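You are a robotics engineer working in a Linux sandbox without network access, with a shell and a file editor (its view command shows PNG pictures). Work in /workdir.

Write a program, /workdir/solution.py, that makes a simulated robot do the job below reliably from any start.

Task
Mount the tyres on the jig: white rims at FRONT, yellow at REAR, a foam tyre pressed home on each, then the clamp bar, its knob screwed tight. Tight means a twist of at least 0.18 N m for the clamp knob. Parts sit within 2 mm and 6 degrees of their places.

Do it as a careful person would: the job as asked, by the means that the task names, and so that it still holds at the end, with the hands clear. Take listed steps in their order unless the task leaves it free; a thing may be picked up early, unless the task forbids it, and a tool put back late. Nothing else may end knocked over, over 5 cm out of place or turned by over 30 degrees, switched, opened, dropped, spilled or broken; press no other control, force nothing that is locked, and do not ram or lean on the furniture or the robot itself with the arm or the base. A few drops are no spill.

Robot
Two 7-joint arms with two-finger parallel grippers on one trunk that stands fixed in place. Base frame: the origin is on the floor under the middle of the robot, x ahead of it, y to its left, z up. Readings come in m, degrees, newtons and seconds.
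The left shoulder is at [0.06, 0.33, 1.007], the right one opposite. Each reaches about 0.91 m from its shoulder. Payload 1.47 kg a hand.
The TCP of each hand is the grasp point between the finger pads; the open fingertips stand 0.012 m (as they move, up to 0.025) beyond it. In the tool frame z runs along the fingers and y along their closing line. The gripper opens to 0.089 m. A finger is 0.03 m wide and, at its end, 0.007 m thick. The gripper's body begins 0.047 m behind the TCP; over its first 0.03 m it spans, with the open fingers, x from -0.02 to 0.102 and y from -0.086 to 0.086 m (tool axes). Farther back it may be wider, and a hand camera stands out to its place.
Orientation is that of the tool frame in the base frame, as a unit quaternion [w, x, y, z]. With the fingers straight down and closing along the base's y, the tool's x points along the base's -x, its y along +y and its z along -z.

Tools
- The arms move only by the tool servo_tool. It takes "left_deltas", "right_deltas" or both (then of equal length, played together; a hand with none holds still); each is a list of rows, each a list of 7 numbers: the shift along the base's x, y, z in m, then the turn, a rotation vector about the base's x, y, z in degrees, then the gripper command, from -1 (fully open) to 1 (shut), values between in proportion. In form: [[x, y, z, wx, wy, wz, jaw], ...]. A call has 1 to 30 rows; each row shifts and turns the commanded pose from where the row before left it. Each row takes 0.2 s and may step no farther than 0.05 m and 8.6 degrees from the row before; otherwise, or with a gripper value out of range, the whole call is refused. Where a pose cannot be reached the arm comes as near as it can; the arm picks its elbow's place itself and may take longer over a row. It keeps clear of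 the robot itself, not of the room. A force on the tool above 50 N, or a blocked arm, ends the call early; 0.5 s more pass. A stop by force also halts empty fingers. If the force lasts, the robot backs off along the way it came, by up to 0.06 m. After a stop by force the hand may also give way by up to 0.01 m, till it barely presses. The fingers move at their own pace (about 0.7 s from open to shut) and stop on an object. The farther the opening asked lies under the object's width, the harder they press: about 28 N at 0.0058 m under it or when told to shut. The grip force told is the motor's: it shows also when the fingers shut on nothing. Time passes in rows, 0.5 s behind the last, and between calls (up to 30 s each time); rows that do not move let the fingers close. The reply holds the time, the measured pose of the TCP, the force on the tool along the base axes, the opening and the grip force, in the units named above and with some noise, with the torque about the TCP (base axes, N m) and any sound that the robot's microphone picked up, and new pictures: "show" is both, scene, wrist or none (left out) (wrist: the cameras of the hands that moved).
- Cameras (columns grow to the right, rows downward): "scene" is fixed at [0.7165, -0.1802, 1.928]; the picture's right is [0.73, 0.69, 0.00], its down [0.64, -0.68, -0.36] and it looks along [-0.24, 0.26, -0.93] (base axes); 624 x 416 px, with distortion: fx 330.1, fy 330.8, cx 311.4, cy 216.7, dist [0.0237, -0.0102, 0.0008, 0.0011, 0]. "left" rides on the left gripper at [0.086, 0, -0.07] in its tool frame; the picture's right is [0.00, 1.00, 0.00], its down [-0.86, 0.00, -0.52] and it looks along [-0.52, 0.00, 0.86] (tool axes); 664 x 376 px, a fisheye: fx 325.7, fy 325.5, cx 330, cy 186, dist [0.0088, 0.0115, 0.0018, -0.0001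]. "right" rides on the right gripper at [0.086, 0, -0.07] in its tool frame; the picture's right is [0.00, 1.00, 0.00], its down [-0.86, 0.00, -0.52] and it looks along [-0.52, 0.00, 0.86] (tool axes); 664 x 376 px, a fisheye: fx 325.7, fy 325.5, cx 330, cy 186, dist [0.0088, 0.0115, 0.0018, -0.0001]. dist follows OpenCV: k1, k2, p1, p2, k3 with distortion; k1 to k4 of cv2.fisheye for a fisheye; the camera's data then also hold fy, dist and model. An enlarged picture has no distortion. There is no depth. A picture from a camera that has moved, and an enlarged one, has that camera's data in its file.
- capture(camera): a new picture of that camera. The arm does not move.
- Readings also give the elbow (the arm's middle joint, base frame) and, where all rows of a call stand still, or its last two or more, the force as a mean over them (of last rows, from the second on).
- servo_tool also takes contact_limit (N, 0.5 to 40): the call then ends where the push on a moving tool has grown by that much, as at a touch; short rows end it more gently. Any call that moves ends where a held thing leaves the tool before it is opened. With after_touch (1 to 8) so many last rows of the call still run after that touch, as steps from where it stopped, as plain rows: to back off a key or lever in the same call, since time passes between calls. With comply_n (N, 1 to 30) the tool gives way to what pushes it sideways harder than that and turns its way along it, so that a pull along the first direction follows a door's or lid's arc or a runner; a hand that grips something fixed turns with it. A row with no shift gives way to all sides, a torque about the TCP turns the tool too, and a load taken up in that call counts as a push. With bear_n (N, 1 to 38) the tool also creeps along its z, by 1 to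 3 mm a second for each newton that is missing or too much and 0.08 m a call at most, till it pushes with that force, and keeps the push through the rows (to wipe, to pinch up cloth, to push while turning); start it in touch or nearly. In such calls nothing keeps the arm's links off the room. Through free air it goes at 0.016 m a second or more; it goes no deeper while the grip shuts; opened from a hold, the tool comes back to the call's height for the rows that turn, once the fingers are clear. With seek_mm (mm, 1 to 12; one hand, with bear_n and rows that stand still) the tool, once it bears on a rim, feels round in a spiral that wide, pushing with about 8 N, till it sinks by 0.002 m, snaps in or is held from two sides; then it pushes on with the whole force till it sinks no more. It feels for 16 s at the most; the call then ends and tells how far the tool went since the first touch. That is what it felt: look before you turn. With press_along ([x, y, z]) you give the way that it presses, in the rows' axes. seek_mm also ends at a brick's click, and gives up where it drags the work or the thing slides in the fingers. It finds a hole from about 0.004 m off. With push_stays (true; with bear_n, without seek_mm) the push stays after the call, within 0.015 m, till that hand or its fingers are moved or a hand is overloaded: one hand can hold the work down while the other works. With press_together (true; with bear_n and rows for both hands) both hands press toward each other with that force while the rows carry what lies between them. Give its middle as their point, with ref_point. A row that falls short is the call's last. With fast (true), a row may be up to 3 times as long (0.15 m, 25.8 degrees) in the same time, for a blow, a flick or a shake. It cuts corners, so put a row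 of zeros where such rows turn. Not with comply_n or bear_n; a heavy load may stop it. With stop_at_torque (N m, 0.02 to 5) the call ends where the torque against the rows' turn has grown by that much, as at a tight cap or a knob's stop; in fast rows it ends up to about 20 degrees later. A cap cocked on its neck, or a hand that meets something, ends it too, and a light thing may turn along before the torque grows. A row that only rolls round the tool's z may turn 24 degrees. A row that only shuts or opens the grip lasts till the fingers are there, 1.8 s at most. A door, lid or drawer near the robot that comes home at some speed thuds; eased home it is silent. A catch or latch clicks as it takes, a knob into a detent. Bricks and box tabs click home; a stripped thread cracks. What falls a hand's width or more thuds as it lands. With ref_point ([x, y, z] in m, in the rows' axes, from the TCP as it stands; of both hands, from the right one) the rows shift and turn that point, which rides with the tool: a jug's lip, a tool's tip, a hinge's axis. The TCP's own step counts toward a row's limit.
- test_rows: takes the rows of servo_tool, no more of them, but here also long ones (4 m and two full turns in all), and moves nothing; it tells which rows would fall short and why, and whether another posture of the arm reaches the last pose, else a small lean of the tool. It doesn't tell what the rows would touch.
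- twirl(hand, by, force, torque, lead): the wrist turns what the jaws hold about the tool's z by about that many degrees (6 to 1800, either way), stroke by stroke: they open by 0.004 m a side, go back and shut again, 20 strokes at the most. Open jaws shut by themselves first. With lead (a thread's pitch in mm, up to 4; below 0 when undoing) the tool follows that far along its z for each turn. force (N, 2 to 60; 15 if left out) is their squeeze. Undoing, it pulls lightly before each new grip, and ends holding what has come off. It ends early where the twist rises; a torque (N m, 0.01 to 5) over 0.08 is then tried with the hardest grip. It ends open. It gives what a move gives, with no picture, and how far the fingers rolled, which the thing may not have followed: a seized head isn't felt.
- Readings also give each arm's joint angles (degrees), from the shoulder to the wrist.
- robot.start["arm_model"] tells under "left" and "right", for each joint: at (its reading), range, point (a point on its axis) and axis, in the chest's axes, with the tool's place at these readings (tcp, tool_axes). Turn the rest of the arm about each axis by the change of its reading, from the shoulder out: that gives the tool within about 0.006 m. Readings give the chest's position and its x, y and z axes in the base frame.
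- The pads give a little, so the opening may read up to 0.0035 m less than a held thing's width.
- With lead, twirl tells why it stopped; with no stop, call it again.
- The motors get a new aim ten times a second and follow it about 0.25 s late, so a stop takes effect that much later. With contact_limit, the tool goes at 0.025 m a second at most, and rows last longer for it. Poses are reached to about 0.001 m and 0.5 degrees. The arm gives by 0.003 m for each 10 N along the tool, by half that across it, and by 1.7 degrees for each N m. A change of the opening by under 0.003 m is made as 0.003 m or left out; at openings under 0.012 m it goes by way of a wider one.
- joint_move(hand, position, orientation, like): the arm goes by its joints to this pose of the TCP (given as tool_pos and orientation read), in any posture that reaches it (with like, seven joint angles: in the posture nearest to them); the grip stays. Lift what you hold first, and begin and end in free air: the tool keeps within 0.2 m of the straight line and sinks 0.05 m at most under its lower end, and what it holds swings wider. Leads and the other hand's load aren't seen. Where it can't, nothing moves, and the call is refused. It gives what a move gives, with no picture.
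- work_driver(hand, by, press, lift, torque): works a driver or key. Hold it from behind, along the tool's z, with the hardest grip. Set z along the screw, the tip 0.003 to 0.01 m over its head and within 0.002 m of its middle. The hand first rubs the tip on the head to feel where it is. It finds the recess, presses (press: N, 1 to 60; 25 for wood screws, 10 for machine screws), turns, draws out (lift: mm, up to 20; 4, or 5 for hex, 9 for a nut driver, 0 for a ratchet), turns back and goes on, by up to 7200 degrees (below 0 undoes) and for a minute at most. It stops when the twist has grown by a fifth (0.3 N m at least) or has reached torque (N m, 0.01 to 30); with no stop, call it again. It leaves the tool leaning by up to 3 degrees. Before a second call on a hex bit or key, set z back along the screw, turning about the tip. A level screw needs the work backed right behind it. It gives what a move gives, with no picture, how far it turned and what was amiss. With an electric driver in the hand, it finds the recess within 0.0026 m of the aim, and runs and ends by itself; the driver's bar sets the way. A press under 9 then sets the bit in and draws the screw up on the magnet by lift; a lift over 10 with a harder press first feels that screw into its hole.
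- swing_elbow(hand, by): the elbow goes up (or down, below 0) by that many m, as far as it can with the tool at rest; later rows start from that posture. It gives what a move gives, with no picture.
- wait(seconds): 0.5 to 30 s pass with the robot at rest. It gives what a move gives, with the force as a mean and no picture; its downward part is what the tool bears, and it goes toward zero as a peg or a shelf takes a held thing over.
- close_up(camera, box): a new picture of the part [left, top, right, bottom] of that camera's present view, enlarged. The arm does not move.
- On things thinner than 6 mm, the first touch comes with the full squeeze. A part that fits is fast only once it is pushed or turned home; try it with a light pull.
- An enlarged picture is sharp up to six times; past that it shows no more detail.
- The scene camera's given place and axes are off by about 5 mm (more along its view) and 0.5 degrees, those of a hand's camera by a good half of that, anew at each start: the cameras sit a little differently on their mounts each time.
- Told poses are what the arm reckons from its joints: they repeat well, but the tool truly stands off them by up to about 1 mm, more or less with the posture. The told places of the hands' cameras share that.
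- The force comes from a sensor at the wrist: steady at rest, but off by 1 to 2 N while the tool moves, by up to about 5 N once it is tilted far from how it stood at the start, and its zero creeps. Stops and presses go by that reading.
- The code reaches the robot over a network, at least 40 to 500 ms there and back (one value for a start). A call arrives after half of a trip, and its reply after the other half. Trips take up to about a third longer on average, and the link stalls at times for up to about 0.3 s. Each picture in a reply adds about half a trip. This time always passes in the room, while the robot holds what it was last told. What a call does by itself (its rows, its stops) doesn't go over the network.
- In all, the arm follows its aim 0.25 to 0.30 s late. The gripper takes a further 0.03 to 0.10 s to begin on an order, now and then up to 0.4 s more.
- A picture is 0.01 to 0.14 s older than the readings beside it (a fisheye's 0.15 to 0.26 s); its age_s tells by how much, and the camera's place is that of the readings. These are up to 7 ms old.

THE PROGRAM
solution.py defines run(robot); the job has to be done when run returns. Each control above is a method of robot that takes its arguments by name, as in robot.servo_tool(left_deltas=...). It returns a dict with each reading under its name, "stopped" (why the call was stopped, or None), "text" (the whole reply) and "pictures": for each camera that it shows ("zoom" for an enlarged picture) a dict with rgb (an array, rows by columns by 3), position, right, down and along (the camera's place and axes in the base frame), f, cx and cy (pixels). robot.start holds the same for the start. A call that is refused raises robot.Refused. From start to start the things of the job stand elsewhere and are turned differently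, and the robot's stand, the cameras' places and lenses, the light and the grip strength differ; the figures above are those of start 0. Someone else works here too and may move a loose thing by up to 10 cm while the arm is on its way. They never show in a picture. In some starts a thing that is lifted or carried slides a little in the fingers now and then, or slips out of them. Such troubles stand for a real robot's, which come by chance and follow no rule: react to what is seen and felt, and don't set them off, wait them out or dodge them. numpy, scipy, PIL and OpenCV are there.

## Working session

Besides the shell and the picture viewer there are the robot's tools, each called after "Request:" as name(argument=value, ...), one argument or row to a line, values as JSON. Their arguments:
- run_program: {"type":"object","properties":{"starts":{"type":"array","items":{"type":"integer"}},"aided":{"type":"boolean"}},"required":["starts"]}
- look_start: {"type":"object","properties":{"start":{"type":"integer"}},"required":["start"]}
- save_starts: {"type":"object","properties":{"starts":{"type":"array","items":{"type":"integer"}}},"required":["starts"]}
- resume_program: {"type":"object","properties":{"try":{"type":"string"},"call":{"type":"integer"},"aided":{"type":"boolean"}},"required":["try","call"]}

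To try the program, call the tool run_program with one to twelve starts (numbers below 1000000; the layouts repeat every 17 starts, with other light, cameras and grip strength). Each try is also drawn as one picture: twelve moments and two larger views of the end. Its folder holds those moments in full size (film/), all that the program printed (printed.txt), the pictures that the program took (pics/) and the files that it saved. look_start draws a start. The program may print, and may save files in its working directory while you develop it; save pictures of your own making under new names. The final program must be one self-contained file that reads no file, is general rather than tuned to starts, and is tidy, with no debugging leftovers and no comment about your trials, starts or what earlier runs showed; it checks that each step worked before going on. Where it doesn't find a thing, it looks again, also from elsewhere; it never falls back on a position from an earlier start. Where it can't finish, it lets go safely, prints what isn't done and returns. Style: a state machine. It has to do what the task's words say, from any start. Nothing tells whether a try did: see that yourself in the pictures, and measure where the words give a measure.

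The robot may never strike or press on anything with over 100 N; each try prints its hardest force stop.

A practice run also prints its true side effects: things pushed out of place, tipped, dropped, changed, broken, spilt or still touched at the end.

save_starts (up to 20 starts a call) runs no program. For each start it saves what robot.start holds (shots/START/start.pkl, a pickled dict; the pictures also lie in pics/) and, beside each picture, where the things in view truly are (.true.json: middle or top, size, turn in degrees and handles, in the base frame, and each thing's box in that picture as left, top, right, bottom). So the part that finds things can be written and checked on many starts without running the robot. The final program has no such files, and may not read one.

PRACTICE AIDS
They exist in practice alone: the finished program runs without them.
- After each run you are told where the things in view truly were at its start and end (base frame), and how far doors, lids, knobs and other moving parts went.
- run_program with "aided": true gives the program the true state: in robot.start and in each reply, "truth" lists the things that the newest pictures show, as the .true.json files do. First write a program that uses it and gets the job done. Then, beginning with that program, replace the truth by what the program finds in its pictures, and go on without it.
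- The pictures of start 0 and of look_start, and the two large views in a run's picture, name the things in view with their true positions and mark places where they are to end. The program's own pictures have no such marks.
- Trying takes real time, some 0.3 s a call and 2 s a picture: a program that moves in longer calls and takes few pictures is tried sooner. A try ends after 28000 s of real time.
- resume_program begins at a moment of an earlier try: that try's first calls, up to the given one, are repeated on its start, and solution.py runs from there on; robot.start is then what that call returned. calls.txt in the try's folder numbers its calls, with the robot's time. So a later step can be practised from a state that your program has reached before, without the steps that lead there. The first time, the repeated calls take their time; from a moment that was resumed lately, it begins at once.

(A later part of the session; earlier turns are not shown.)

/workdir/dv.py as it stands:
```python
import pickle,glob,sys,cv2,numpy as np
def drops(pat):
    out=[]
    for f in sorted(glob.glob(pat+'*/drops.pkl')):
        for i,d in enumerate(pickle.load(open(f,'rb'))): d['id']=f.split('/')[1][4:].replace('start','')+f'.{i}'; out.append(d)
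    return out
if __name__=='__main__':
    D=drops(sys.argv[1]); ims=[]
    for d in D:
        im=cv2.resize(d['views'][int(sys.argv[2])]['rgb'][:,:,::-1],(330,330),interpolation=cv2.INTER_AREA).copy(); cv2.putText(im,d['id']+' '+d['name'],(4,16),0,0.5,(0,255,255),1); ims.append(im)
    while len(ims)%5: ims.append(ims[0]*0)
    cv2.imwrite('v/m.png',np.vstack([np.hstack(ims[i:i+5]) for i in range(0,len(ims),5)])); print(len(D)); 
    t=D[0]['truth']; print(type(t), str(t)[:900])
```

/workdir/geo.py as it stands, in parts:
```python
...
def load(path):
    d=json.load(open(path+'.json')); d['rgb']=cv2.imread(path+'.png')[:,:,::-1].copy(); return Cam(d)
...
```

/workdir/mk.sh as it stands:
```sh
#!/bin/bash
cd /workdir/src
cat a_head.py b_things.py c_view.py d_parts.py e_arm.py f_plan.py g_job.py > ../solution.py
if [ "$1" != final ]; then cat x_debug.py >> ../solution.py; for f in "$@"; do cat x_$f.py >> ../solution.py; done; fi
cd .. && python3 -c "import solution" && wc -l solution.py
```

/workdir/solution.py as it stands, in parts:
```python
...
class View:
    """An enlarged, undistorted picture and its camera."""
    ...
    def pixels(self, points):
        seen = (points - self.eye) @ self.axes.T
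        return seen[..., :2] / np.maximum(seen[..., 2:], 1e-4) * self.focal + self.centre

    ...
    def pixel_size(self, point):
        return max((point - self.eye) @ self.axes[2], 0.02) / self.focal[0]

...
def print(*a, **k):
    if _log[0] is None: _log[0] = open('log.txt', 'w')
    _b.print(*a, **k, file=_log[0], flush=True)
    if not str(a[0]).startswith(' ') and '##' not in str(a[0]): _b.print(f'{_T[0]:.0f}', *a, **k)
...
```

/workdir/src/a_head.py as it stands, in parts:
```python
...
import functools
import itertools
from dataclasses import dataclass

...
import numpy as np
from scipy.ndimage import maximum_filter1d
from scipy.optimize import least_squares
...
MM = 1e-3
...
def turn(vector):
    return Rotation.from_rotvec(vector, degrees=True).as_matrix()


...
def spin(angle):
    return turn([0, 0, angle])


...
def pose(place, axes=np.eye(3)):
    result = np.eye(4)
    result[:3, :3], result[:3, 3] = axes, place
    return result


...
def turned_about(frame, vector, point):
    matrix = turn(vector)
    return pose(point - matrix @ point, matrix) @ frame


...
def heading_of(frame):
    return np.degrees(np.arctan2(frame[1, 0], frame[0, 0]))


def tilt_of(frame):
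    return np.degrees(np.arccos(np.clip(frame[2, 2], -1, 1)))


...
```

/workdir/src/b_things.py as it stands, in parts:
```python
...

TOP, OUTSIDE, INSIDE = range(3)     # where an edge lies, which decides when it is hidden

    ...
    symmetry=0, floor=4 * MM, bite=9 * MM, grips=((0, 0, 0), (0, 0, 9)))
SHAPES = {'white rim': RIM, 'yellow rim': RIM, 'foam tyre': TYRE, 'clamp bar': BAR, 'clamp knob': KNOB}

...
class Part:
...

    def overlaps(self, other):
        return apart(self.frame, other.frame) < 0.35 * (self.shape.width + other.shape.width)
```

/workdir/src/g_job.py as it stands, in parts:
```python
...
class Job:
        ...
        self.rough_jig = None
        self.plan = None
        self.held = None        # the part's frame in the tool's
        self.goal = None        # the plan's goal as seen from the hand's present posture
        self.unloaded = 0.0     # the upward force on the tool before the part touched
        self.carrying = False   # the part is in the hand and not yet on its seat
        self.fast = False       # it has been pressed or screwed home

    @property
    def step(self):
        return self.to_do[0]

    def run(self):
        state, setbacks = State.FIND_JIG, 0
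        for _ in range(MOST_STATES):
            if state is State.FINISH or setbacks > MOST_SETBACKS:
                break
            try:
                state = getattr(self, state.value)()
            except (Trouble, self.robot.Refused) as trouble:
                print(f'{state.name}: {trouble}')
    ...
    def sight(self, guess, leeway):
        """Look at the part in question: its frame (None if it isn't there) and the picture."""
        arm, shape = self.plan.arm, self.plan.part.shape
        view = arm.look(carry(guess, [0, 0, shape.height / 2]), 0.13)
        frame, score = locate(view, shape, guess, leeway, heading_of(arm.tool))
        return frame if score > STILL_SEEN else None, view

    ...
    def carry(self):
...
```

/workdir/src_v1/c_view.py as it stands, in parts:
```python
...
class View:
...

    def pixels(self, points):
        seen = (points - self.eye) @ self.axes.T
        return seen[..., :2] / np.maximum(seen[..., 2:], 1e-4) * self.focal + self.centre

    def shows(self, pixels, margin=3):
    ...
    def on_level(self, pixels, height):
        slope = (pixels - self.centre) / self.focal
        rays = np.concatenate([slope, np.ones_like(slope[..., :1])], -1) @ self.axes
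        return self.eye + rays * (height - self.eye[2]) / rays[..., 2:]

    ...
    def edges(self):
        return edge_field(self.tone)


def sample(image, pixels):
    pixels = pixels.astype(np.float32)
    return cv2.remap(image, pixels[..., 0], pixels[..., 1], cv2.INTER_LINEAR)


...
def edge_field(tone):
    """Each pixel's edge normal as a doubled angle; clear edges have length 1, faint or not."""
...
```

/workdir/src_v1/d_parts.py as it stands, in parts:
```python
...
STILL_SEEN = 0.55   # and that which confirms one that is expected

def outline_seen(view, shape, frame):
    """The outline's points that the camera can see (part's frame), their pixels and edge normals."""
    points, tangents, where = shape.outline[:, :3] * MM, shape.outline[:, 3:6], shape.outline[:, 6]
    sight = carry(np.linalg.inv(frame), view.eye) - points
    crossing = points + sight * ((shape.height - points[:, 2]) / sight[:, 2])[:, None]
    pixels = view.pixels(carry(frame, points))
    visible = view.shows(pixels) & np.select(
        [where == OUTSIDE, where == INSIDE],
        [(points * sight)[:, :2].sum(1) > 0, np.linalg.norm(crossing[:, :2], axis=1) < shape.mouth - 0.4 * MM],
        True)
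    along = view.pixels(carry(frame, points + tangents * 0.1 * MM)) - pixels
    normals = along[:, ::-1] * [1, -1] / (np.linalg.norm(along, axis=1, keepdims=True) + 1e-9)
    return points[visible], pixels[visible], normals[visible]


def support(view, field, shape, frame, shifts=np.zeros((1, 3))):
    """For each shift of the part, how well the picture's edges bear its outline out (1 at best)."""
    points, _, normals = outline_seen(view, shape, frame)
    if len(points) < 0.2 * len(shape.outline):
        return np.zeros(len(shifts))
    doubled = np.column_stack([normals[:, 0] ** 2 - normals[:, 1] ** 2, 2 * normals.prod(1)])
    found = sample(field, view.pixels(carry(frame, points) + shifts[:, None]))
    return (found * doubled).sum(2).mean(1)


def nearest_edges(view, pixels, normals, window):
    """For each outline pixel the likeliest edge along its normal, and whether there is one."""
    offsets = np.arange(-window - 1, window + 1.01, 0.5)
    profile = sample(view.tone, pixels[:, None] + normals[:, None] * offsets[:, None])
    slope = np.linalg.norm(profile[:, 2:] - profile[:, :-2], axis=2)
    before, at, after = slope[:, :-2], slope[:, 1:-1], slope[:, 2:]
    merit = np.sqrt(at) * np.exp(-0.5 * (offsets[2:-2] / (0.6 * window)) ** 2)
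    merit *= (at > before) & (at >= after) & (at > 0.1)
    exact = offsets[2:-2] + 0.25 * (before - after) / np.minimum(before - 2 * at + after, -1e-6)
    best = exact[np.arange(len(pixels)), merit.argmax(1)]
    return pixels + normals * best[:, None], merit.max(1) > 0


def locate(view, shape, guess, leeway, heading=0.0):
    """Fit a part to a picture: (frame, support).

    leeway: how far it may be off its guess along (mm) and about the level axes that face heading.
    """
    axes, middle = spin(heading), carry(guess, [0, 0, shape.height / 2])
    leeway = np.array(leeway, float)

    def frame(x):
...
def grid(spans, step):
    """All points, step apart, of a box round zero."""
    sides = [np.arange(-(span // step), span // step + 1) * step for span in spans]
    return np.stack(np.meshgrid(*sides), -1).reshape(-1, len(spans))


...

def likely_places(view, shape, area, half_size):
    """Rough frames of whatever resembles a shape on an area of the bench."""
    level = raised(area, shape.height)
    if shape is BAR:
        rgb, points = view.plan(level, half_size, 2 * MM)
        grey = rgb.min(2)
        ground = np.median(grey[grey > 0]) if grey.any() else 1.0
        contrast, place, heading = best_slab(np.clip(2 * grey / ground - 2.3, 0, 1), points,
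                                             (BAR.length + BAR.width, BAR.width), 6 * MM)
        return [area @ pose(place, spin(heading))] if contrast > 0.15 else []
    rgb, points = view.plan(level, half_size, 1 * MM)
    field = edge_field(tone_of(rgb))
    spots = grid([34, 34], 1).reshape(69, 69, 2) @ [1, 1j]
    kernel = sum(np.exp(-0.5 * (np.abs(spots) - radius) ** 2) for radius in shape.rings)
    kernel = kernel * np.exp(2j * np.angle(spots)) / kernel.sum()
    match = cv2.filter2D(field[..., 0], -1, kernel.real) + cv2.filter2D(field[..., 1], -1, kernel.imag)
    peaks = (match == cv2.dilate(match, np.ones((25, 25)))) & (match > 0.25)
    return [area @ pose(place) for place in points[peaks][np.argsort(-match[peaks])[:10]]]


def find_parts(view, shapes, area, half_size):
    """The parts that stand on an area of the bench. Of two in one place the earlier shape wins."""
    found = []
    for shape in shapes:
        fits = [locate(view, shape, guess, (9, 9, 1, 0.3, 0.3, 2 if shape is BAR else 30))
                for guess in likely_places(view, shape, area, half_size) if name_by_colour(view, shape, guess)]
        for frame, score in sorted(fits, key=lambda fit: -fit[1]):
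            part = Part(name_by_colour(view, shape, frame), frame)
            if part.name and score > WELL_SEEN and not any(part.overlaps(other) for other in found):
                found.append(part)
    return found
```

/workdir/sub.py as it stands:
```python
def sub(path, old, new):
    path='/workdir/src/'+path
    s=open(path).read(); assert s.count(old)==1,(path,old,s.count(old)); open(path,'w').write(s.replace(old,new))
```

View /workdir/v/m.png

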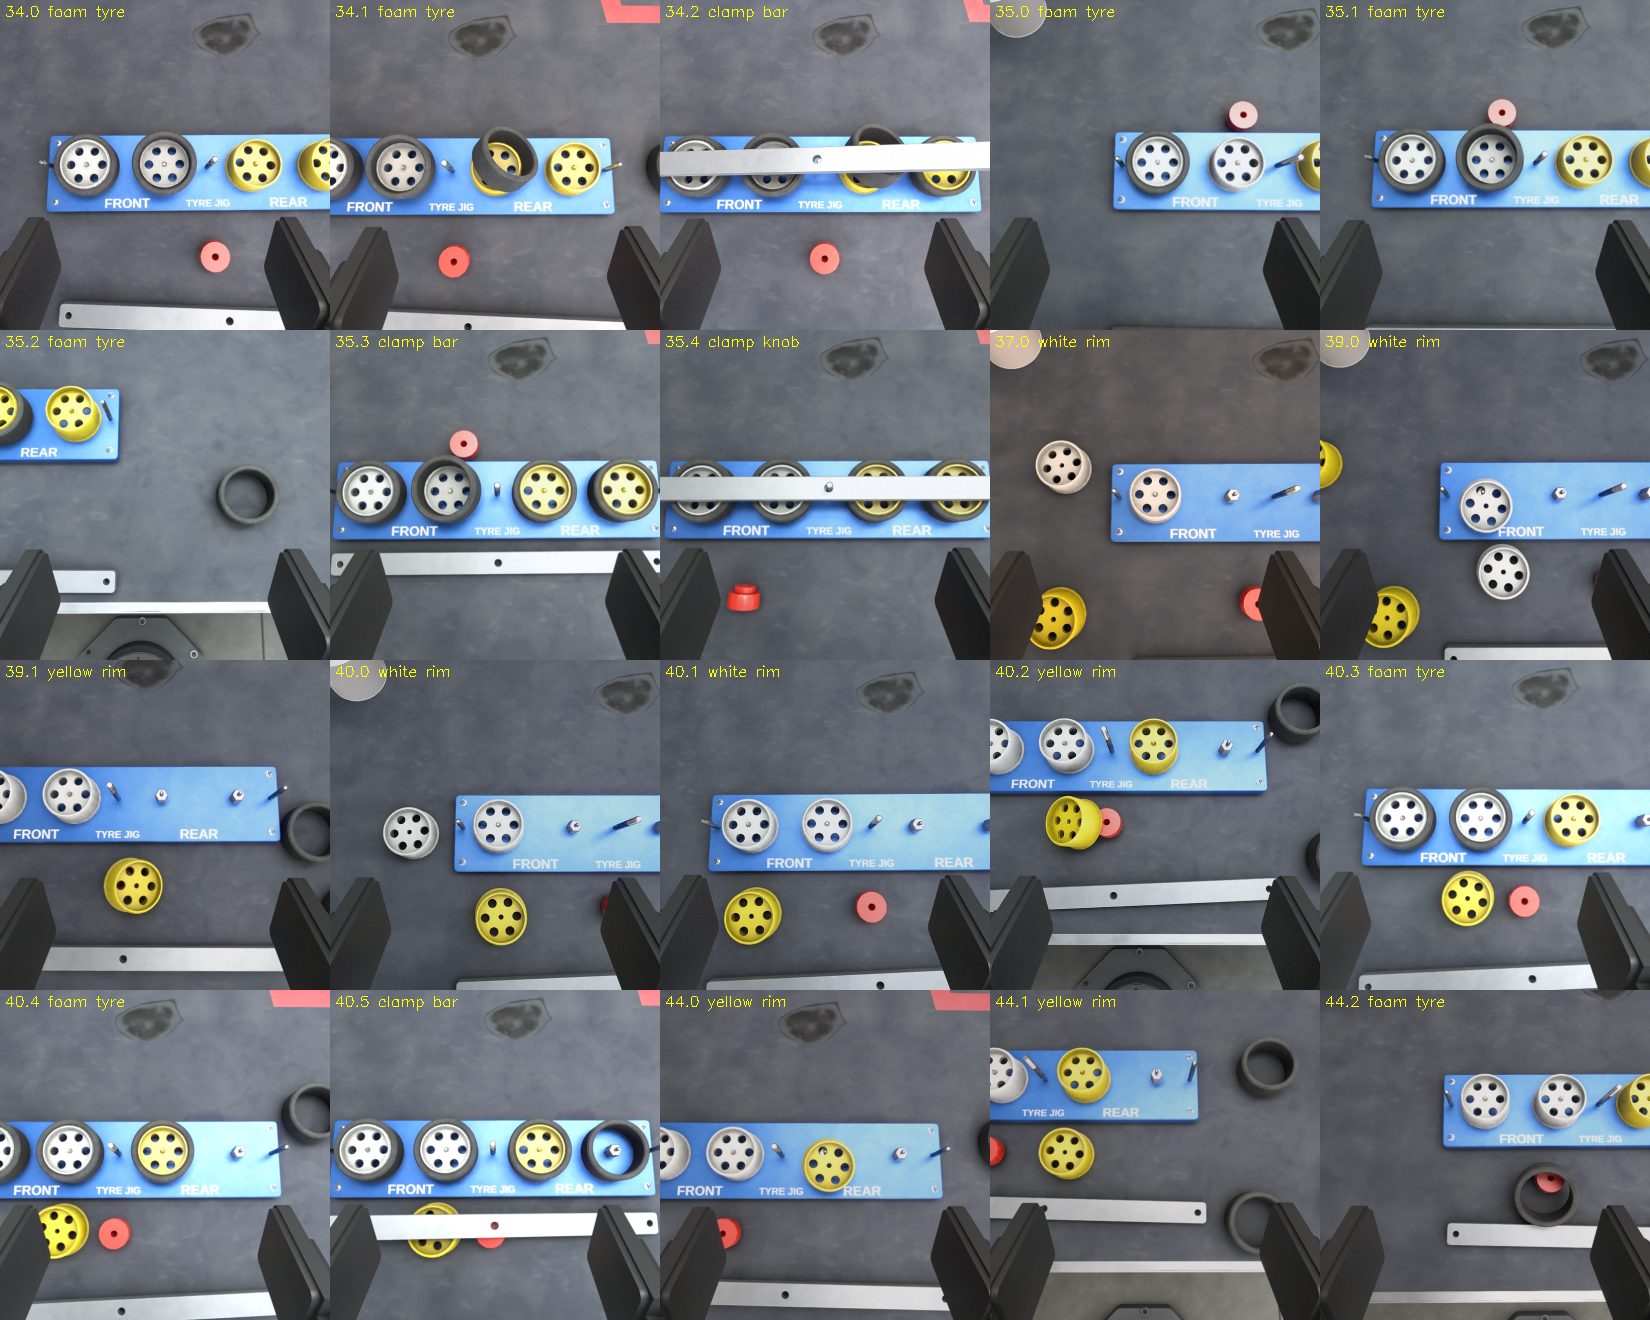

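```bash
cd /workdir; python3 - <<'E'
import pickle,cv2,numpy as np
from dv import drops
D=drops('runs/021')
for d in D:
    T=[t for t in d['truth'] if t['name']==d['name']]
    K=[f for n,f in d['known'] if n==d['name']]
    T=[t for t in T if all(np.linalg.norm(np.array(t['centre'][:2])-f[:2,3])>0.008 for f in K)]
    print(d['id'],d['name'],[(((np.array(t['centre'])-d['jig'][:3,3])*1e3).round().tolist(),t['tilt']) for t in T])
d=[d for d in D if d['id']=='35.4'][0]
from solution import *
ims=[]
t=[t for t in d['truth'] if t['name']=='clamp knob'][0]; print(t)
for v in d['views']:
    V=View.__new__(View); V.__dict__.update(v)
    c=V.pixels(np.array(t['centre'])).astype(int); print(c,V.pixel_size(np.array(t['centre'])))
    im=cv2.getRectSubPix(V.rgb,(100,100),tuple(map(float,c))); ims.append(cv2.resize(im[:,:,::-1],None,fx=4,fy=4,interpolation=cv2.INTER_CUBIC))
cv2.imwrite('v/m.png',np.hstack(ims))
s=pickle.load(open('shots/0/start.pkl','rb')); print([j['range'] for j in s['arm_model']['left']['joints']] if 'joints' in s['arm_model']['left'] else s['arm_model']['left'])
E
grep -n -A14 'left the tool' runs/021_start34/log.txt | grep -E 'SIGHT|LOOSE|PLAN' | cut -c1-250;  grep -E 'SIGHT yellow|HELD left yellow' runs/021_start34/log.txt | head -14 | cut -c1-150
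```

```text
34.0 foam tyre [([-1.0, 47.0, 24.0], 3)]
34.1 foam tyre [([-2.0, 47.0, 27.0], 3), ([6.0, -55.0, 32.0], 39)]
34.2 clamp bar [([-1.0, 3.0, 54.0], 11)]
35.0 foam tyre [([2.0, 124.0, 13.0], 0)]
35.1 foam tyre [([2.0, 124.0, 13.0], 0), ([2.0, 47.0, 28.0], 10)]
35.2 foam tyre [([1.0, 126.0, 17.0], 0), ([1.0, 49.0, 32.0], 10), ([-85.0, -305.0, 2.0], 0)]
35.3 clamp bar [([-68.0, -0.0, -9.0], 0)]
35.4 clamp knob [([-100.0, 83.0, 1.0], 90)]
37.0 white rim [([-3.0, 124.0, 12.0], 0)]
39.0 white rim [([-12.0, 122.0, 16.0], 11)]
39.1 yellow rim [([-89.0, -19.0, 10.0], 26)]
40.0 white rim [([-0.0, 122.0, 11.0], 0)]
40.1 white rim [([-0.0, 44.0, 11.0], 0)]
40.2 yellow rim [([-82.0, 34.0, 9.0], 26)]
40.3 foam tyre [([2.0, 44.0, 16.0], 0)]
40.4 foam tyre [([2.0, 44.0, 16.0], 0), ([2.0, -48.0, 16.0], 0)]
40.5 clamp bar [([-72.0, -3.0, 15.0], 7)]
44.0 yellow rim [([-13.0, -48.0, 17.0], 11)]
44.1 yellow rim [([-83.0, -26.0, -0.0], 0)]
44.2 foam tyre [([-97.0, 66.0, 10.0], 22)]
0 {'name': 'clamp knob', 'centre': [0.533, 0.213, 0.835], 'size': [0.03, 0.03, 0.02], 'yaw': 86.0, 'tilt': 90, 'foot_top_z': [0.815, 0.855]}
0 [447 494] 0.0006029115267173194
0 [171 531] 0.0004920419595739622
0 [ 87 255] 0.00048625864728487017
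0 {'at': [-26.69, -13.59, -17.24, 100.47, -3.84, 92.59, 136.32], 'range': [[-175.0, 175.0], [-116.0, 118.0], [-175.0, 175.0], [-3.0, 181.0], [-175.0, 175.0], [-95.0, 178.0], [-175.0, 175.0]], 'point': [[0.06, 0.33, 0.0], [0.06, 0.33, 0.0], [-0.0015, 0.2991, 0.2848], [0.0351, 0.3349, 0.2966], [0.2764, 0.5726, 0.3889], [0.2764, 0.5726, 0.3889], [0.3315, 0.6248, 0.2918]], 'axis': [[0.0, 0.0, -1.0], [-0.4491, 0.8935, 0.0], [0.2099, 0.1055, -0.972], [-0.6863, 0.7239, -0.0696], [-0.7229, -0.6896, -0.0441], [-0.6901, 0.7237, -0.0027], [-0.001, 0.0027, 1.0]], 'slides': [False, False, False, False, False, False, False], 'tcp': [0.3317, 0.6244, 0.142], 'tool_axes': [[-1.0, 0.0006, -0.001], [0.0006, 1.0, -0.0027], [0.001, -0.0027, -1.0]]}
102-  LOOSE [('foam tyre', [548.0, -242.0, 819.0]), ('foam tyre', [603.0, -137.0, 820.0]), ('foam tyre', [685.0, -300.0, 818.0]), ('foam tyre', [690.0, -163.0, 819.0]), ('clamp knob', [596.0, 76.0, 819.0]), ('yellow rim', [602.0, 231.0, 821.0]), ('cl
104-  PLAN left cost 3.2 part [603.6 360.7 819.1] lean 10 h 32>60
107-  SIGHT yellow rim 0.98 at [603.4 361.  821.7] ang [-0.2 -0.1  2. ] d [-0.3  0.3  2.6] [-0.1 -0.2  0.1]
  SIGHT yellow rim 0.98 at [700.4 398.9 822.1] ang [-0.1 -0.   6.5] d [-0.   0.   0.4] [ 0.2 -0.2  0.6]
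  SIGHT yellow rim 0.97 at [700.2 399.1 821.9] ang [ 0.1 -0.2  6.5] d [-0.2  0.3 -0.2] [ 0.1 -0.1 -0. ]
  SIGHT yellow rim 0.98 at [603.4 361.  821.7] ang [-0.2 -0.1  2. ] d [-0.3  0.3  2.6] [-0.1 -0.2  0.1]
  SIGHT yellow rim 0.97 at [603.2 361.3 821.5] ang [-0.  -0.1  1.9] d [-0.2  0.3 -0.2] [ 0.1 -0.1 -0.1]
  SIGHT yellow rim 0.92 at [687.   30.6 865.4] ang [-0.3  0.3 30.1] d [ 0.6 -2.   0.3] [-0.1 -0.  -0.2]
  HELD left yellow rim [-1.7  1.5 -0.8] [-0.2  0.   0.4]
  SIGHT yellow rim 0.92 at [684.9  32.2 858. ] ang [ 0.1  0.2 30. ] d [ 0.1  0.4 -0.6] [-0.   0.1  0.1]
  HELD left yellow rim [-1.4  1.4 -0.1] [-0.1 -0.1  0.4]
  SIGHT yellow rim 0.95 at [686.2  32.7 833.2] ang [-0.2 -0.  24.6] d [ 0.1  0.1 -2. ] [-0.2 -0.  -5.6]
  SIGHT yellow rim 0.98 at [603.2 231.6 817.8] ang [  0.   -0.  -20.4] d [ 0.9  0.8 -3.2] [ 0.6 -0.1  0.3]
  SIGHT yellow rim 0.98 at [603.2 231.4 817.8] ang [ -0.   -0.  -20.5] d [ 0.  -0.2  0. ] [-0.   0.  -0.1]
  SIGHT yellow rim 0.92 at [687.9 -46.4 879.7] ang [ 0.1  0.1 29.8] d [ 1.5 -1.2  0.4] [-0.3 -0.2 -0.1]
  SIGHT yellow rim 0.93 at [686.3 -44.2 856.1] ang [-0.1 -0.2 29.9] d [ 0.  -0.2 -0.1] [0.1 0.  0.1]
  SIGHT yellow rim 0.97 at [686.7 -44.  830.4] ang [-0.1  0.2 29.3] d [ 0.3  0.2 -1.9] [-0.1  0.2 -0.5]
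```

View /workdir/v/m.png

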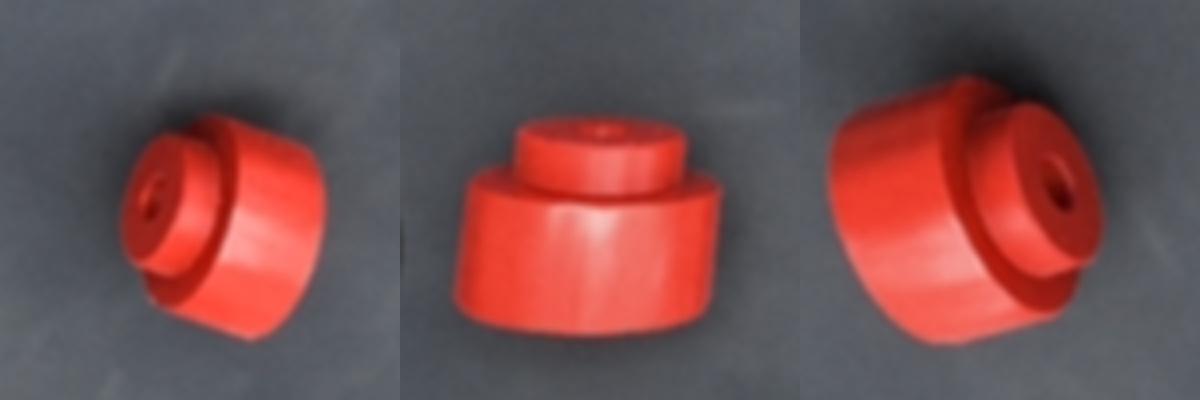

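```bash
cd /workdir; python3 - <<'E'
from sub import sub
s=open('src/b_things.py').read()
a=s.index("TOP, OUTSIDE"); b=s.index("SHAPES =")
s=s[:a]+'''# An edge shows from above, from below or from outside; a deep one only through the part's mouth.
UP, DOWN, OUT, DEEP = 1, 2, 4, 8


def circle(radius, height, count, shows=UP, middle=(0, 0)):
    """Rows of an outline: point (mm), counterclockwise tangent, from where it shows."""
    angle = (np.arange(count) + 0.5) * 2 * np.pi / count
    cos, sin, one = np.cos(angle), np.sin(angle), np.ones(count)
    return np.column_stack([middle[0] + radius * cos, middle[1] + radius * sin, height * one,
                            -sin, cos, 0 * one, shows * one])


def line(start, end, count, shows):
    rest = np.r_[np.subtract(end, start) / np.linalg.norm(np.subtract(end, start)), shows]
    return np.column_stack([np.linspace(start, end, count), np.tile(rest, (count, 1))])


@dataclass(frozen=True, eq=False)
class Shape:
    """A part's measures. Its frame lies in the middle of its underside."""
    outline: np.ndarray
    height: float
    width: float            # between the fingers
    mouth: float            # radius of the opening through which deep edges show
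    rings: tuple            # radii of the top face's edges
    core: tuple             # radius and height (mm) of a circle within its material
    symmetry: float         # it looks the same when turned by this much; 0 if round
    reversible: bool        # either face may be up
    floor: float            # the fingertips stay this far above its underside
    bite: float             # from the fingertips to the middle of the grip
    grips: tuple            # shifts of the grip (mm), the best first
    length: float = 0.0     # of its straight middle line, along its x

    @functools.cached_property
    def hull(self):
        """Points on its underside and top."""
        ring = circle(self.width / 2, 0, 12)[:, :3]
        along = np.linspace(-0.5, 0.5, int(self.length / 0.03) + 1) * self.length
        return np.vstack([ring * scale + [x, 0, z] for x in along for z in (0, self.height) for scale in (1, 0.4)])

    @functools.cached_property
    def plain(self):
        """A round shape without the holes that lie off its axis."""
        coaxial = np.abs((self.outline[:, :2] * self.outline[:, 3:5]).sum(1)) < 1e-6
        return replace(self, outline=self.outline[coaxial], symmetry=0)


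RIM = Shape(
    outline=np.vstack(
        [circle(23.8, 26, 60, UP | OUT), circle(22.53, 26, 60), circle(2.46, 18.86, 12, UP | DEEP),
         circle(27, 0, 60, DOWN | OUT), circle(27, 1.52, 60, OUT), circle(22.53, 0, 60, DOWN)]
        + [circle(4.35, 18.86, 20, UP | DOWN | DEEP, spin(60 * k)[:2, 0] * 15.54) for k in range(6)]),
    height=26 * MM, width=50 * MM, mouth=22.5 * MM, rings=(22.5, 24.5), core=(9, 18),
    symmetry=60, reversible=False, floor=5 * MM, bite=9 * MM, grips=((0, 0, 0), (0, 0, 9)))
TYRE = Shape(
    outline=np.vstack(
        [circle(radius, height, 60, shows) for radius in (26.16, 29.5) for height, shows in ((24, UP), (0, DOWN))]
        + [circle(25.14, height, 60, UP | DOWN | DEEP) for height in (1, 23)]
        + [circle(31, height, 60, OUT) for height in (1.5, 22.5)]),
    height=24 * MM, width=62 * MM, mouth=26.1 * MM, rings=(25.5, 30.5), core=(28, 22),
    symmetry=0, reversible=True, floor=4 * MM, bite=9 * MM, grips=((0, 0, 0), (0, 0, 10)))
BAR = Shape(
    outline=np.vstack(
        [edge for height, face in ((9.9, UP), (0.1, DOWN)) for side in (-1, 1) for edge in (
            line([side * 165, side * 10.95, height], [side * -165, side * 10.95, height], 67, face | OUT),
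            line([side * 169.8, side * -7, height], [side * 169.8, side * 7, height], 8, face | OUT),
            circle(3.3, height, 20, face, (side * 162, 0)))]
        + [circle(3.6, 9.8, 40, UP), circle(3.6, 0.2, 40, DOWN)]),
    height=10 * MM, width=22 * MM, mouth=0.0, rings=(), core=(7, 7),
    symmetry=180, reversible=True, floor=2 * MM, bite=4 * MM, length=318 * MM,
    grips=((0, 0, 0), (30, 0, 0), (-30, 0, 0), (55, 0, 0), (-55, 0, 0)))
KNOB = Shape(
    outline=np.vstack(
        [circle(14.6, 20, 90, UP | OUT), circle(3.78, 20, 24), circle(3.26, 19.47, 24, UP | DEEP),
         circle(14.6, 5.8, 60, DOWN | OUT), circle(9.8, 0, 40, DOWN), circle(3.78, 0, 24, DOWN)]),
    height=20 * MM, width=30 * MM, mouth=3.8 * MM, rings=(14.6,), core=(9, 17),
    symmetry=0, reversible=False, floor=4 * MM, bite=9 * MM, grips=((0, 0, 0), (0, 0, 9)))
'''+s[b:]
s=s.replace('''    def overlaps(self, other):''','''    @property
    def middle(self):
        return carry(self.frame, [0, 0, self.shape.height / 2])

    def overlaps(self, other):''')
open('src/b_things.py','w').write(s)
sub('a_head.py','import dataclass','import dataclass, replace')
sub('a_head.py','from scipy.ndimage','from scipy.fft import fft2, ifft2\nfrom scipy.ndimage')
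sub('a_head.py','import maximum_filter1d','import maximum_filter')
sub('f_plan.py','maximum_filter1d','maximum_filter')
s=open('src/d_parts.py').read()
a=s.index("def outline_seen"); b=s.index("def nearest_edges")
s=s[:a]+'''def outline_seen(view, shape, frame):
    """The outline's points that the camera can see (part's frame), their pixels and edge normals."""
    points, tangents, shows = shape.outline[:, :3] * MM, shape.outline[:, 3:6], shape.outline[:, 6].astype(int)
    sight = carry(np.linalg.inv(frame), view.eye) - points
    above = sight[:, 2] > 0
    crossing = points + sight * ((shape.height * above - points[:, 2]) / (sight[:, 2] + 1e-12))[:, None]
    outside = sight[:, 0] * tangents[:, 1] > sight[:, 1] * tangents[:, 0]
    pixels = view.pixels(carry(frame, points))
    visible = (view.shows(pixels) & (shows & (np.where(above, UP, DOWN) | outside * OUT) > 0)
               & ((shows & DEEP == 0) | (np.linalg.norm(crossing[:, :2], axis=1) < shape.mouth - 0.4 * MM)))
    along = view.pixels(carry(frame, points + tangents * 0.1 * MM)) - pixels
    normals = along[:, ::-1] * [1, -1] / (np.linalg.norm(along, axis=1, keepdims=True) + 1e-9)
    return points[visible], pixels[visible], normals[visible]


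def doubled(normals):
    return np.column_stack([normals[:, 0] ** 2 - normals[:, 1] ** 2, 2 * normals.prod(1)])


def support(view, field, shape, frame, shifts=np.zeros((1, 3))):
    """For each shift of the part, how well the picture's edges bear its outline out (1 at best)."""
    points, _, normals = outline_seen(view, shape, frame)
    if len(points) < 0.15 * len(shape.outline):
        return np.zeros(len(shifts))
    found = sample(field, view.pixels(carry(frame, points), shifts))
    return found.reshape(len(shifts), -1) @ doubled(normals).astype(np.float32).ravel() / len(points)


'''+s[b:]
a=s.index("def locate"); b=s.index("def likely_places")
s=s[:a]+'''def grid(spans, steps):
    """All points, steps apart, of a box round zero."""
    sides = [np.arange(-(span // step), span // step + 1) * step for span, step in np.broadcast(spans, steps)]
    return np.stack(np.meshgrid(*sides), -1).reshape(-1, len(sides))


def locate(views, shape, guess, leeway, heading=0.0):
    """Fit a part to pictures: (frame, support).

    leeway: how far it may be off its guess along (mm) and about its own axes, turned to face heading.
    """
    facing = spin(heading - heading_of(guess))
    axes, middle = guess[:3, :3] @ facing, carry(guess, [0, 0, shape.height / 2])
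    leeway = np.array(leeway, float)
    spread = np.mean(((shape.outline[:, :3] - [0, 0, shape.height / 2 / MM]) @ facing) ** 2, axis=0)
    per_mm = np.r_[1, 1, 1, np.degrees(1.6 / np.sqrt(spread.sum() - spread))]
    pixel = views[0].pixel_size(middle) / MM
    finest = max(0.8, 1.5 * pixel)

    def frame(x):
        return pose(axes @ x[:3] * MM) @ turned_about(guess, axes @ x[3:], middle)

    def candidates(x, spans, count):
        """The best places on a grid; where that has to be coarse, each is searched again more finely."""
        step = finest
        while np.prod(2 * (spans // (step * per_mm)) + 1) > 12000:
            step *= 1.2
        shifts, turns = x[:3] + grid(spans[:3], step), x[3:] + grid(spans[3:], step * per_mm[3:])
        fields = [view.blurred_edges(round(0.5 * step / pixel, 1)) for view in views]
        scores = np.array([sum(support(view, field, shape, frame(np.r_[0, 0, 0, t]), shifts @ axes.T * MM)
                               for view, field in zip(views, fields)) for t in turns])
        for _ in range(count):
            t, s = np.unravel_index(scores.argmax(), scores.shape)
            scores[:, np.linalg.norm(shifts - shifts[s], axis=1) < 1.9 * step] = -np.inf
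            x = np.r_[shifts[s], turns[t]]
            yield from [x] if step == finest else candidates(x, np.minimum(spans, 0.85 * step * per_mm), 1)

    def refined(x):
        for window in (4, 3, 2, 2):
            matches = []
            for view in views:
                points, pixels, normals = outline_seen(view, shape, frame(x))
                if len(points):
                    edges, found = nearest_edges(view, pixels, normals, window)
                    matches.append((view, points[found], edges[found], normals[found]))

            def misses(x):
                tried = frame(x)
                off = np.concatenate([[], *(((view.pixels(carry(tried, points)) - edges) * normals).sum(1)
                                            for view, points, edges, normals in matches)]) * 5 / window
                return np.r_[np.sign(off) * np.sqrt(np.log1p(off ** 2)), x / leeway]

            x = least_squares(misses, x, max_nfev=8).x
        scores = sorted(support(view, view.edges, shape, frame(x))[0] for view in views)
        return frame(x), np.mean(scores[-2:])

    starts = candidates(np.zeros(6), leeway * [1, 1, 1, 1, 1, shape.symmetry > 0], 3)
    return max(map(refined, starts), key=lambda fit: fit[1])


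def name_by_colour(view, shape, frame):
    """The name that suits a fitted part's colour, or None."""
    rings = carry(frame, circle(*shape.core, 40)[:, :3] * MM), frame[:3, 3] + circle(60 * MM, 0, 60)[:, :3]
    face, around = (np.median(sample(view.rgb, view.pixels(ring[None]))[0], axis=0) for ring in rings)
    red, green, blue = face
    pale = face.min() > 0.7 * face.max()
    if shape is RIM and blue < 0.75 * min(red, green):
        return 'yellow rim'
    if shape in (RIM, BAR) and pale and green > 1.15 * around[1]:
        return 'white rim' if shape is RIM else 'clamp bar'
    if shape is TYRE and pale and green < 1.6 * around[1]:
        return 'foam tyre'
    if shape is KNOB and max(green, blue) < 0.8 * red:
        return 'clamp knob'
    return None


'''+s[b:]
s=s.replace("locate(view, shape, guess, (9","locate([view], shape, guess, (9")
s+='''

def likely_poses(view, shape, point):
    """Rough frames of whatever resembles a round shape, at any tilt, at about the height of a point."""
    size, lift = 192, pose([0, 0, -shape.height / 2])
    scale = size / len(view.rgb)
    spectrum = fft2(cv2.resize(view.blurred_edges(round(0.6 / scale, 1)), (size, size)).view(np.complex64)[..., 0])
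    cells = np.dstack(np.meshgrid(np.arange(size), np.arange(size)))
    rays = view.on_level((cells + 0.5) / scale - 0.5, point[2]) - view.eye
    rays /= np.linalg.norm(rays, axis=2, keepdims=True)
    count = np.arange(140 if shape.reversible else 280)
    tilts = [spin(137.5 * k) @ turn([0, np.degrees(np.arccos(1 - k / 140)), 0]) for k in count]
    best, frames, which = np.zeros((size, size)), [], np.zeros((size, size), int)
    for distance in np.linalg.norm(point - view.eye) * 1.08 ** np.arange(-3, 4):
        possible = np.abs(view.eye[2] + distance * rays[..., 2] - point[2]) < 35 * MM
        for axes in tilts if possible.any() else []:
            frames.append(pose(view.eye + distance * view.axes[2], axes) @ lift)
            _, pixels, normals = outline_seen(view, shape.plain, frames[-1])
            kernel = np.zeros((size, size), np.complex64)
            np.add.at(kernel, tuple(np.round((pixels - view.centre) * scale).astype(int).T[::-1]),
                      doubled(normals) @ [1, 1j])
            kernel /= np.maximum(np.abs(kernel), 1)
            match = ifft2(spectrum * fft2(kernel).conj()).real * possible / np.abs(kernel).sum() ** 0.7
            which[match > best], best = len(frames) - 1, np.maximum(best, match)
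    peaks = (best == maximum_filter(best, 9)) & (best > 0)
    return [turned_about(frames[k], np.degrees(np.cross(view.axes[2], ray)), view.eye)
            for _, k, ray in heapq.nlargest(15, zip(best[peaks], which[peaks], rays[peaks].tolist()))]


def find_strays(views, name, point, known):
    """The parts of a name, other than the known ones, that lie near a point at any tilt."""
    shape, found = SHAPES[name], []

    def is_new(frame):
        part = Part(name, frame)
        return (any(name_by_colour(view, shape, frame) == name for view in views)
                and all(np.linalg.norm(other.middle - part.middle) > 15 * MM
                        for other in known + found if other.shape is shape))

    def slid(view, frame):
        """A frame moved along one camera's line of sight to where all pictures bear it out best."""
        shifts = np.outer(np.linspace(-0.1, 0.1, 41), carry(frame, [0, 0, shape.height / 2]) - view.eye)
        scores = sum(support(other, other.blurred_edges(3), shape.plain, frame, shifts) for other in views)
        return scores.max(), pose(shifts[scores.argmax()]) @ frame

    if shape is BAR:
        fits = [locate(views, shape, guess, (15, 20, 25, 90, 7, 2), heading_of(guess))
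                for view in views for guess in likely_places(view, shape, pose(point), (0.3, 0.3))]
    else:
        guesses = [slid(view, frame) for view in views for frame in likely_poses(view, shape, point)]
        guesses = heapq.nlargest(6, [guess for guess in guesses if is_new(guess[1])], key=lambda guess: guess[0])
        fits = [locate(views, shape.plain, frame, (4, 4, 4, 16, 16, 1)) for _, frame in guesses]
        fits = [locate(views, shape, frame, (1, 1, 1, 1, 1, 30)) for frame, _ in fits]
    for frame, score in sorted(fits, key=lambda fit: -fit[1]):
        if score > STILL_SEEN and is_new(frame):
            if shape.reversible and tilt_of(frame) > 90:
                frame = frame @ pose([0, 0, shape.height], turn([180, 0, 0]))
            found.append(Part(name, frame))
    return found
'''
open('src/d_parts.py','w').write(s)
sub('a_head.py','import itertools','import heapq\nimport itertools')
sub('c_view.py','''    def pixels(self, points):
        seen = (points - self.eye) @ self.axes.T
        return seen[..., :2] / np.maximum(seen[..., 2:], 1e-4) * self.focal + self.centre
''','''    def pixels(self, points, shifts=None):
        """Where points show; with shifts, a row of them for each shift."""
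        seen = (points - self.eye) @ self.axes.T
        if shifts is not None:
            seen = seen + (shifts @ self.axes.T)[:, None]
        return seen[..., :2] / np.maximum(seen[..., 2:], 1e-4) * self.focal + self.centre
''')
sub('c_view.py','''        return edge_field(self.tone)
''','''        return edge_field(self.tone)

    @functools.lru_cache(maxsize=16)
    def blurred_edges(self, blur):
        return cv2.GaussianBlur(self.edges, (0, 0), blur)
''')
sub('g_job.py','locate(view, shape','locate([view], shape')
E
./mk.sh
cat > ev3.py <<'E'
import sys,time; from dv import drops
import solution; from solution import *
from builtins import print
def mk(v):
    V=View.__new__(View); V.__dict__.update(v); return V
if __name__=='__main__':
  for d in drops(sys.argv[1]):
    if sys.argv[2:] and d['id'] not in sys.argv[2:]: continue
    V=[mk(v) for v in d['views']]; K=[Part(n,f) for n,f in d['known']]; t0=time.time()
    F=find_strays(V,d['name'],np.r_[d['point'][:2],d['jig'][2,3]+0.02],K)
    T=[t for t in d['truth'] if t['name']==d['name'] and all(np.linalg.norm(np.array(t['centre'][:2])-p.frame[:2,3])>0.008 for p in K if p.name==d['name'])]
    o=[]
    for p in F:
        t=min(T,key=lambda t:np.linalg.norm(p.middle-t['centre'])) if T else dict(centre=np.zeros(3),tilt=0); e=(p.middle-t['centre'])*1e3
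        sc=[round(float(support(v,v.edges,p.shape,p.frame)[0]),2) for v in V]
        o.append(f"{'FALSE ' if np.linalg.norm(e)>7 else ''}e{e} tilt {tilt_of(p.frame):.0f}/{t['tilt']} {sc}")
    print(d['id'],d['name'],f'{time.time()-t0:.0f}s',len(T),' | '.join(o),flush=True)
E
OMP_NUM_THREADS=1 timeout 550 python3 ev3.py runs/021
```

```text
1306 solution.py
34.0 foam tyre 6s 1 e[ 1.7 -1.3  0.9] tilt 3/3 [0.74, 0.82, 0.9] | FALSE e[  2.1 -93.6 -23.7] tilt 15/3 [0.62, 0.74, 0.49]
34.1 foam tyre 5s 2 e[ 1.4  0.  -2.9] tilt 39/39 [0.84, 0.82, 0.82] | e[ 2.7  0.3 -3.1] tilt 5/3 [0.71, 0.75, 0.89] | FALSE e[ -6.6 -68.9 -32.8] tilt 15/39 [0.64, 0.82, 0.55]
34.2 clamp bar 5s 1 
35.0 foam tyre 5s 1 e[-1.7 -0.1  0.9] tilt 1/0 [0.76, 0.87, 0.78] | FALSE e[ 25.2 -37.7  35.9] tilt 88/0 [0.73, 0.2, 0.64] | FALSE e[ -2.5 -76.3  -4.7] tilt 14/0 [0.72, 0.62, 0.48]
35.1 foam tyre 5s 2 e[-1.7  0.5  2.4] tilt 10/10 [0.8, 0.85, 0.88] | e[-1.7  0.2  1.8] tilt 0/0 [0.73, 0.84, 0.87]
35.2 foam tyre 5s 3 e[-0.9 -2.3 -2.9] tilt 1/0 [0.94, 0.83, 0.93] | FALSE e[ -58.1 -156.4   22.7] tilt 89/10 [0.83, 0.3, 0.75] | FALSE e[ -57.8 -145.8  -67.2] tilt 89/10 [0.76, 0.09, 0.76]
35.3 clamp bar 6s 1 e[-2.1 -0.5  1.7] tilt 2/0 [0.94, 0.83, 0.93]
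35.4 clamp knob 5s 1 
37.0 white rim 6s 1 e[ 2.6 -0.3  0. ] tilt 0/0 [0.94, 0.85, 0.93] | FALSE e[-162.7  -14.4  -11.4] tilt 55/0 [0.81, 0.0, 0.68]
39.0 white rim 6s 1 e[-1.6 -0.6  1.3] tilt 11/11 [0.94, 0.96, 0.91] | FALSE e[ 34.    3.7 -40.8] tilt 87/11 [0.62, 0.25, 0.78] | FALSE e[-92.8 -36.7  16.9] tilt 125/11 [0.56, 0.01, 0.79]
39.1 yellow rim 6s 1 e[-1.3 -0.   1.1] tilt 26/26 [0.98, 0.98, 0.94] | FALSE e[ 25.6  -9.2 -29.3] tilt 77/26 [0.81, 0.27, 0.83]
40.0 white rim 6s 1 e[0.3 1.7 1.9] tilt 0/0 [0.92, 0.91, 0.91] | FALSE e[-155.7   18.8  -50.3] tilt 124/0 [0.77, 0.36, 0.42]
40.1 white rim 6s 1 e[0.1 1.8 1.7] tilt 0/0 [0.93, 0.91, 0.93] | FALSE e[ 23.1 -93.8 -15.4] tilt 88/0 [0.58, 0.02, 0.76] | FALSE e[-108.1  -66.7    9.5] tilt 124/0 [0.58, 0.1, 0.65] | FALSE e[  22.1 -118.2  -29.1] tilt 88/0 [0.41, 0.17, 0.7]
40.2 yellow rim 6s 1 e[0.  2.5 2.5] tilt 25/26 [0.78, 0.94, 0.95] | FALSE e[ 23.  -11.7 -27.9] tilt 89/26 [0.79, -0.01, 0.78] | FALSE e[ 24.4 -42.9  41. ] tilt 89/26 [0.76, 0.32, 0.63] | FALSE e[ 22.3  40.  -30.8] tilt 88/26 [0.56, 0.1, 0.6]
40.3 foam tyre 4s 1 e[-1.5  1.3 -3.3] tilt 0/0 [0.76, 0.9, 0.85] | FALSE e[-83.2  15.1 -28.8] tilt 5/0 [0.64, 0.88, 0.7] | FALSE e[ -1.9 -92.3 -14.7] tilt 22/0 [0.67, 0.82, 0.59] | FALSE e[-121.2  -38.8   -0.5] tilt 55/0 [0.65, 0.25, 0.75]
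40.4 foam tyre 4s 2 e[-2.3  0.9 -2.2] tilt 1/0 [0.84, 0.9, 0.88] | e[-1.7  1.8 -0.8] tilt 3/0 [0.66, 0.79, 0.87]
40.5 clamp bar 5s 1 
44.0 yellow rim 6s 1 e[-0.5 -1.5  0.7] tilt 11/11 [0.97, 0.96, 0.95] | FALSE e[-21.3 -12.4 -27.1] tilt 92/11 [0.77, 0.71, 0.59]
44.1 yellow rim 5s 1 e[-0.5 -1.2  1.1] tilt 1/0 [0.96, 0.97, 0.98] | FALSE e[ 23.3  29.5 -16. ] tilt 97/0 [0.71, 0.18, 0.66]
44.2 foam tyre 4s 1 e[-1.1 -2.2  0.5] tilt 21/22 [0.81, 0.85, 0.84] | FALSE e[97.5 58.3 -9. ] tilt 23/22 [0.65, 0.81, 0.57] | FALSE e[ 98.6 -22.6 -11. ] tilt 31/22 [0.54, 0.81, 0.61] | FALSE e[ 37.3  14.6 -39. ] tilt 85/22 [0.53, 0.2, 0.61]
```

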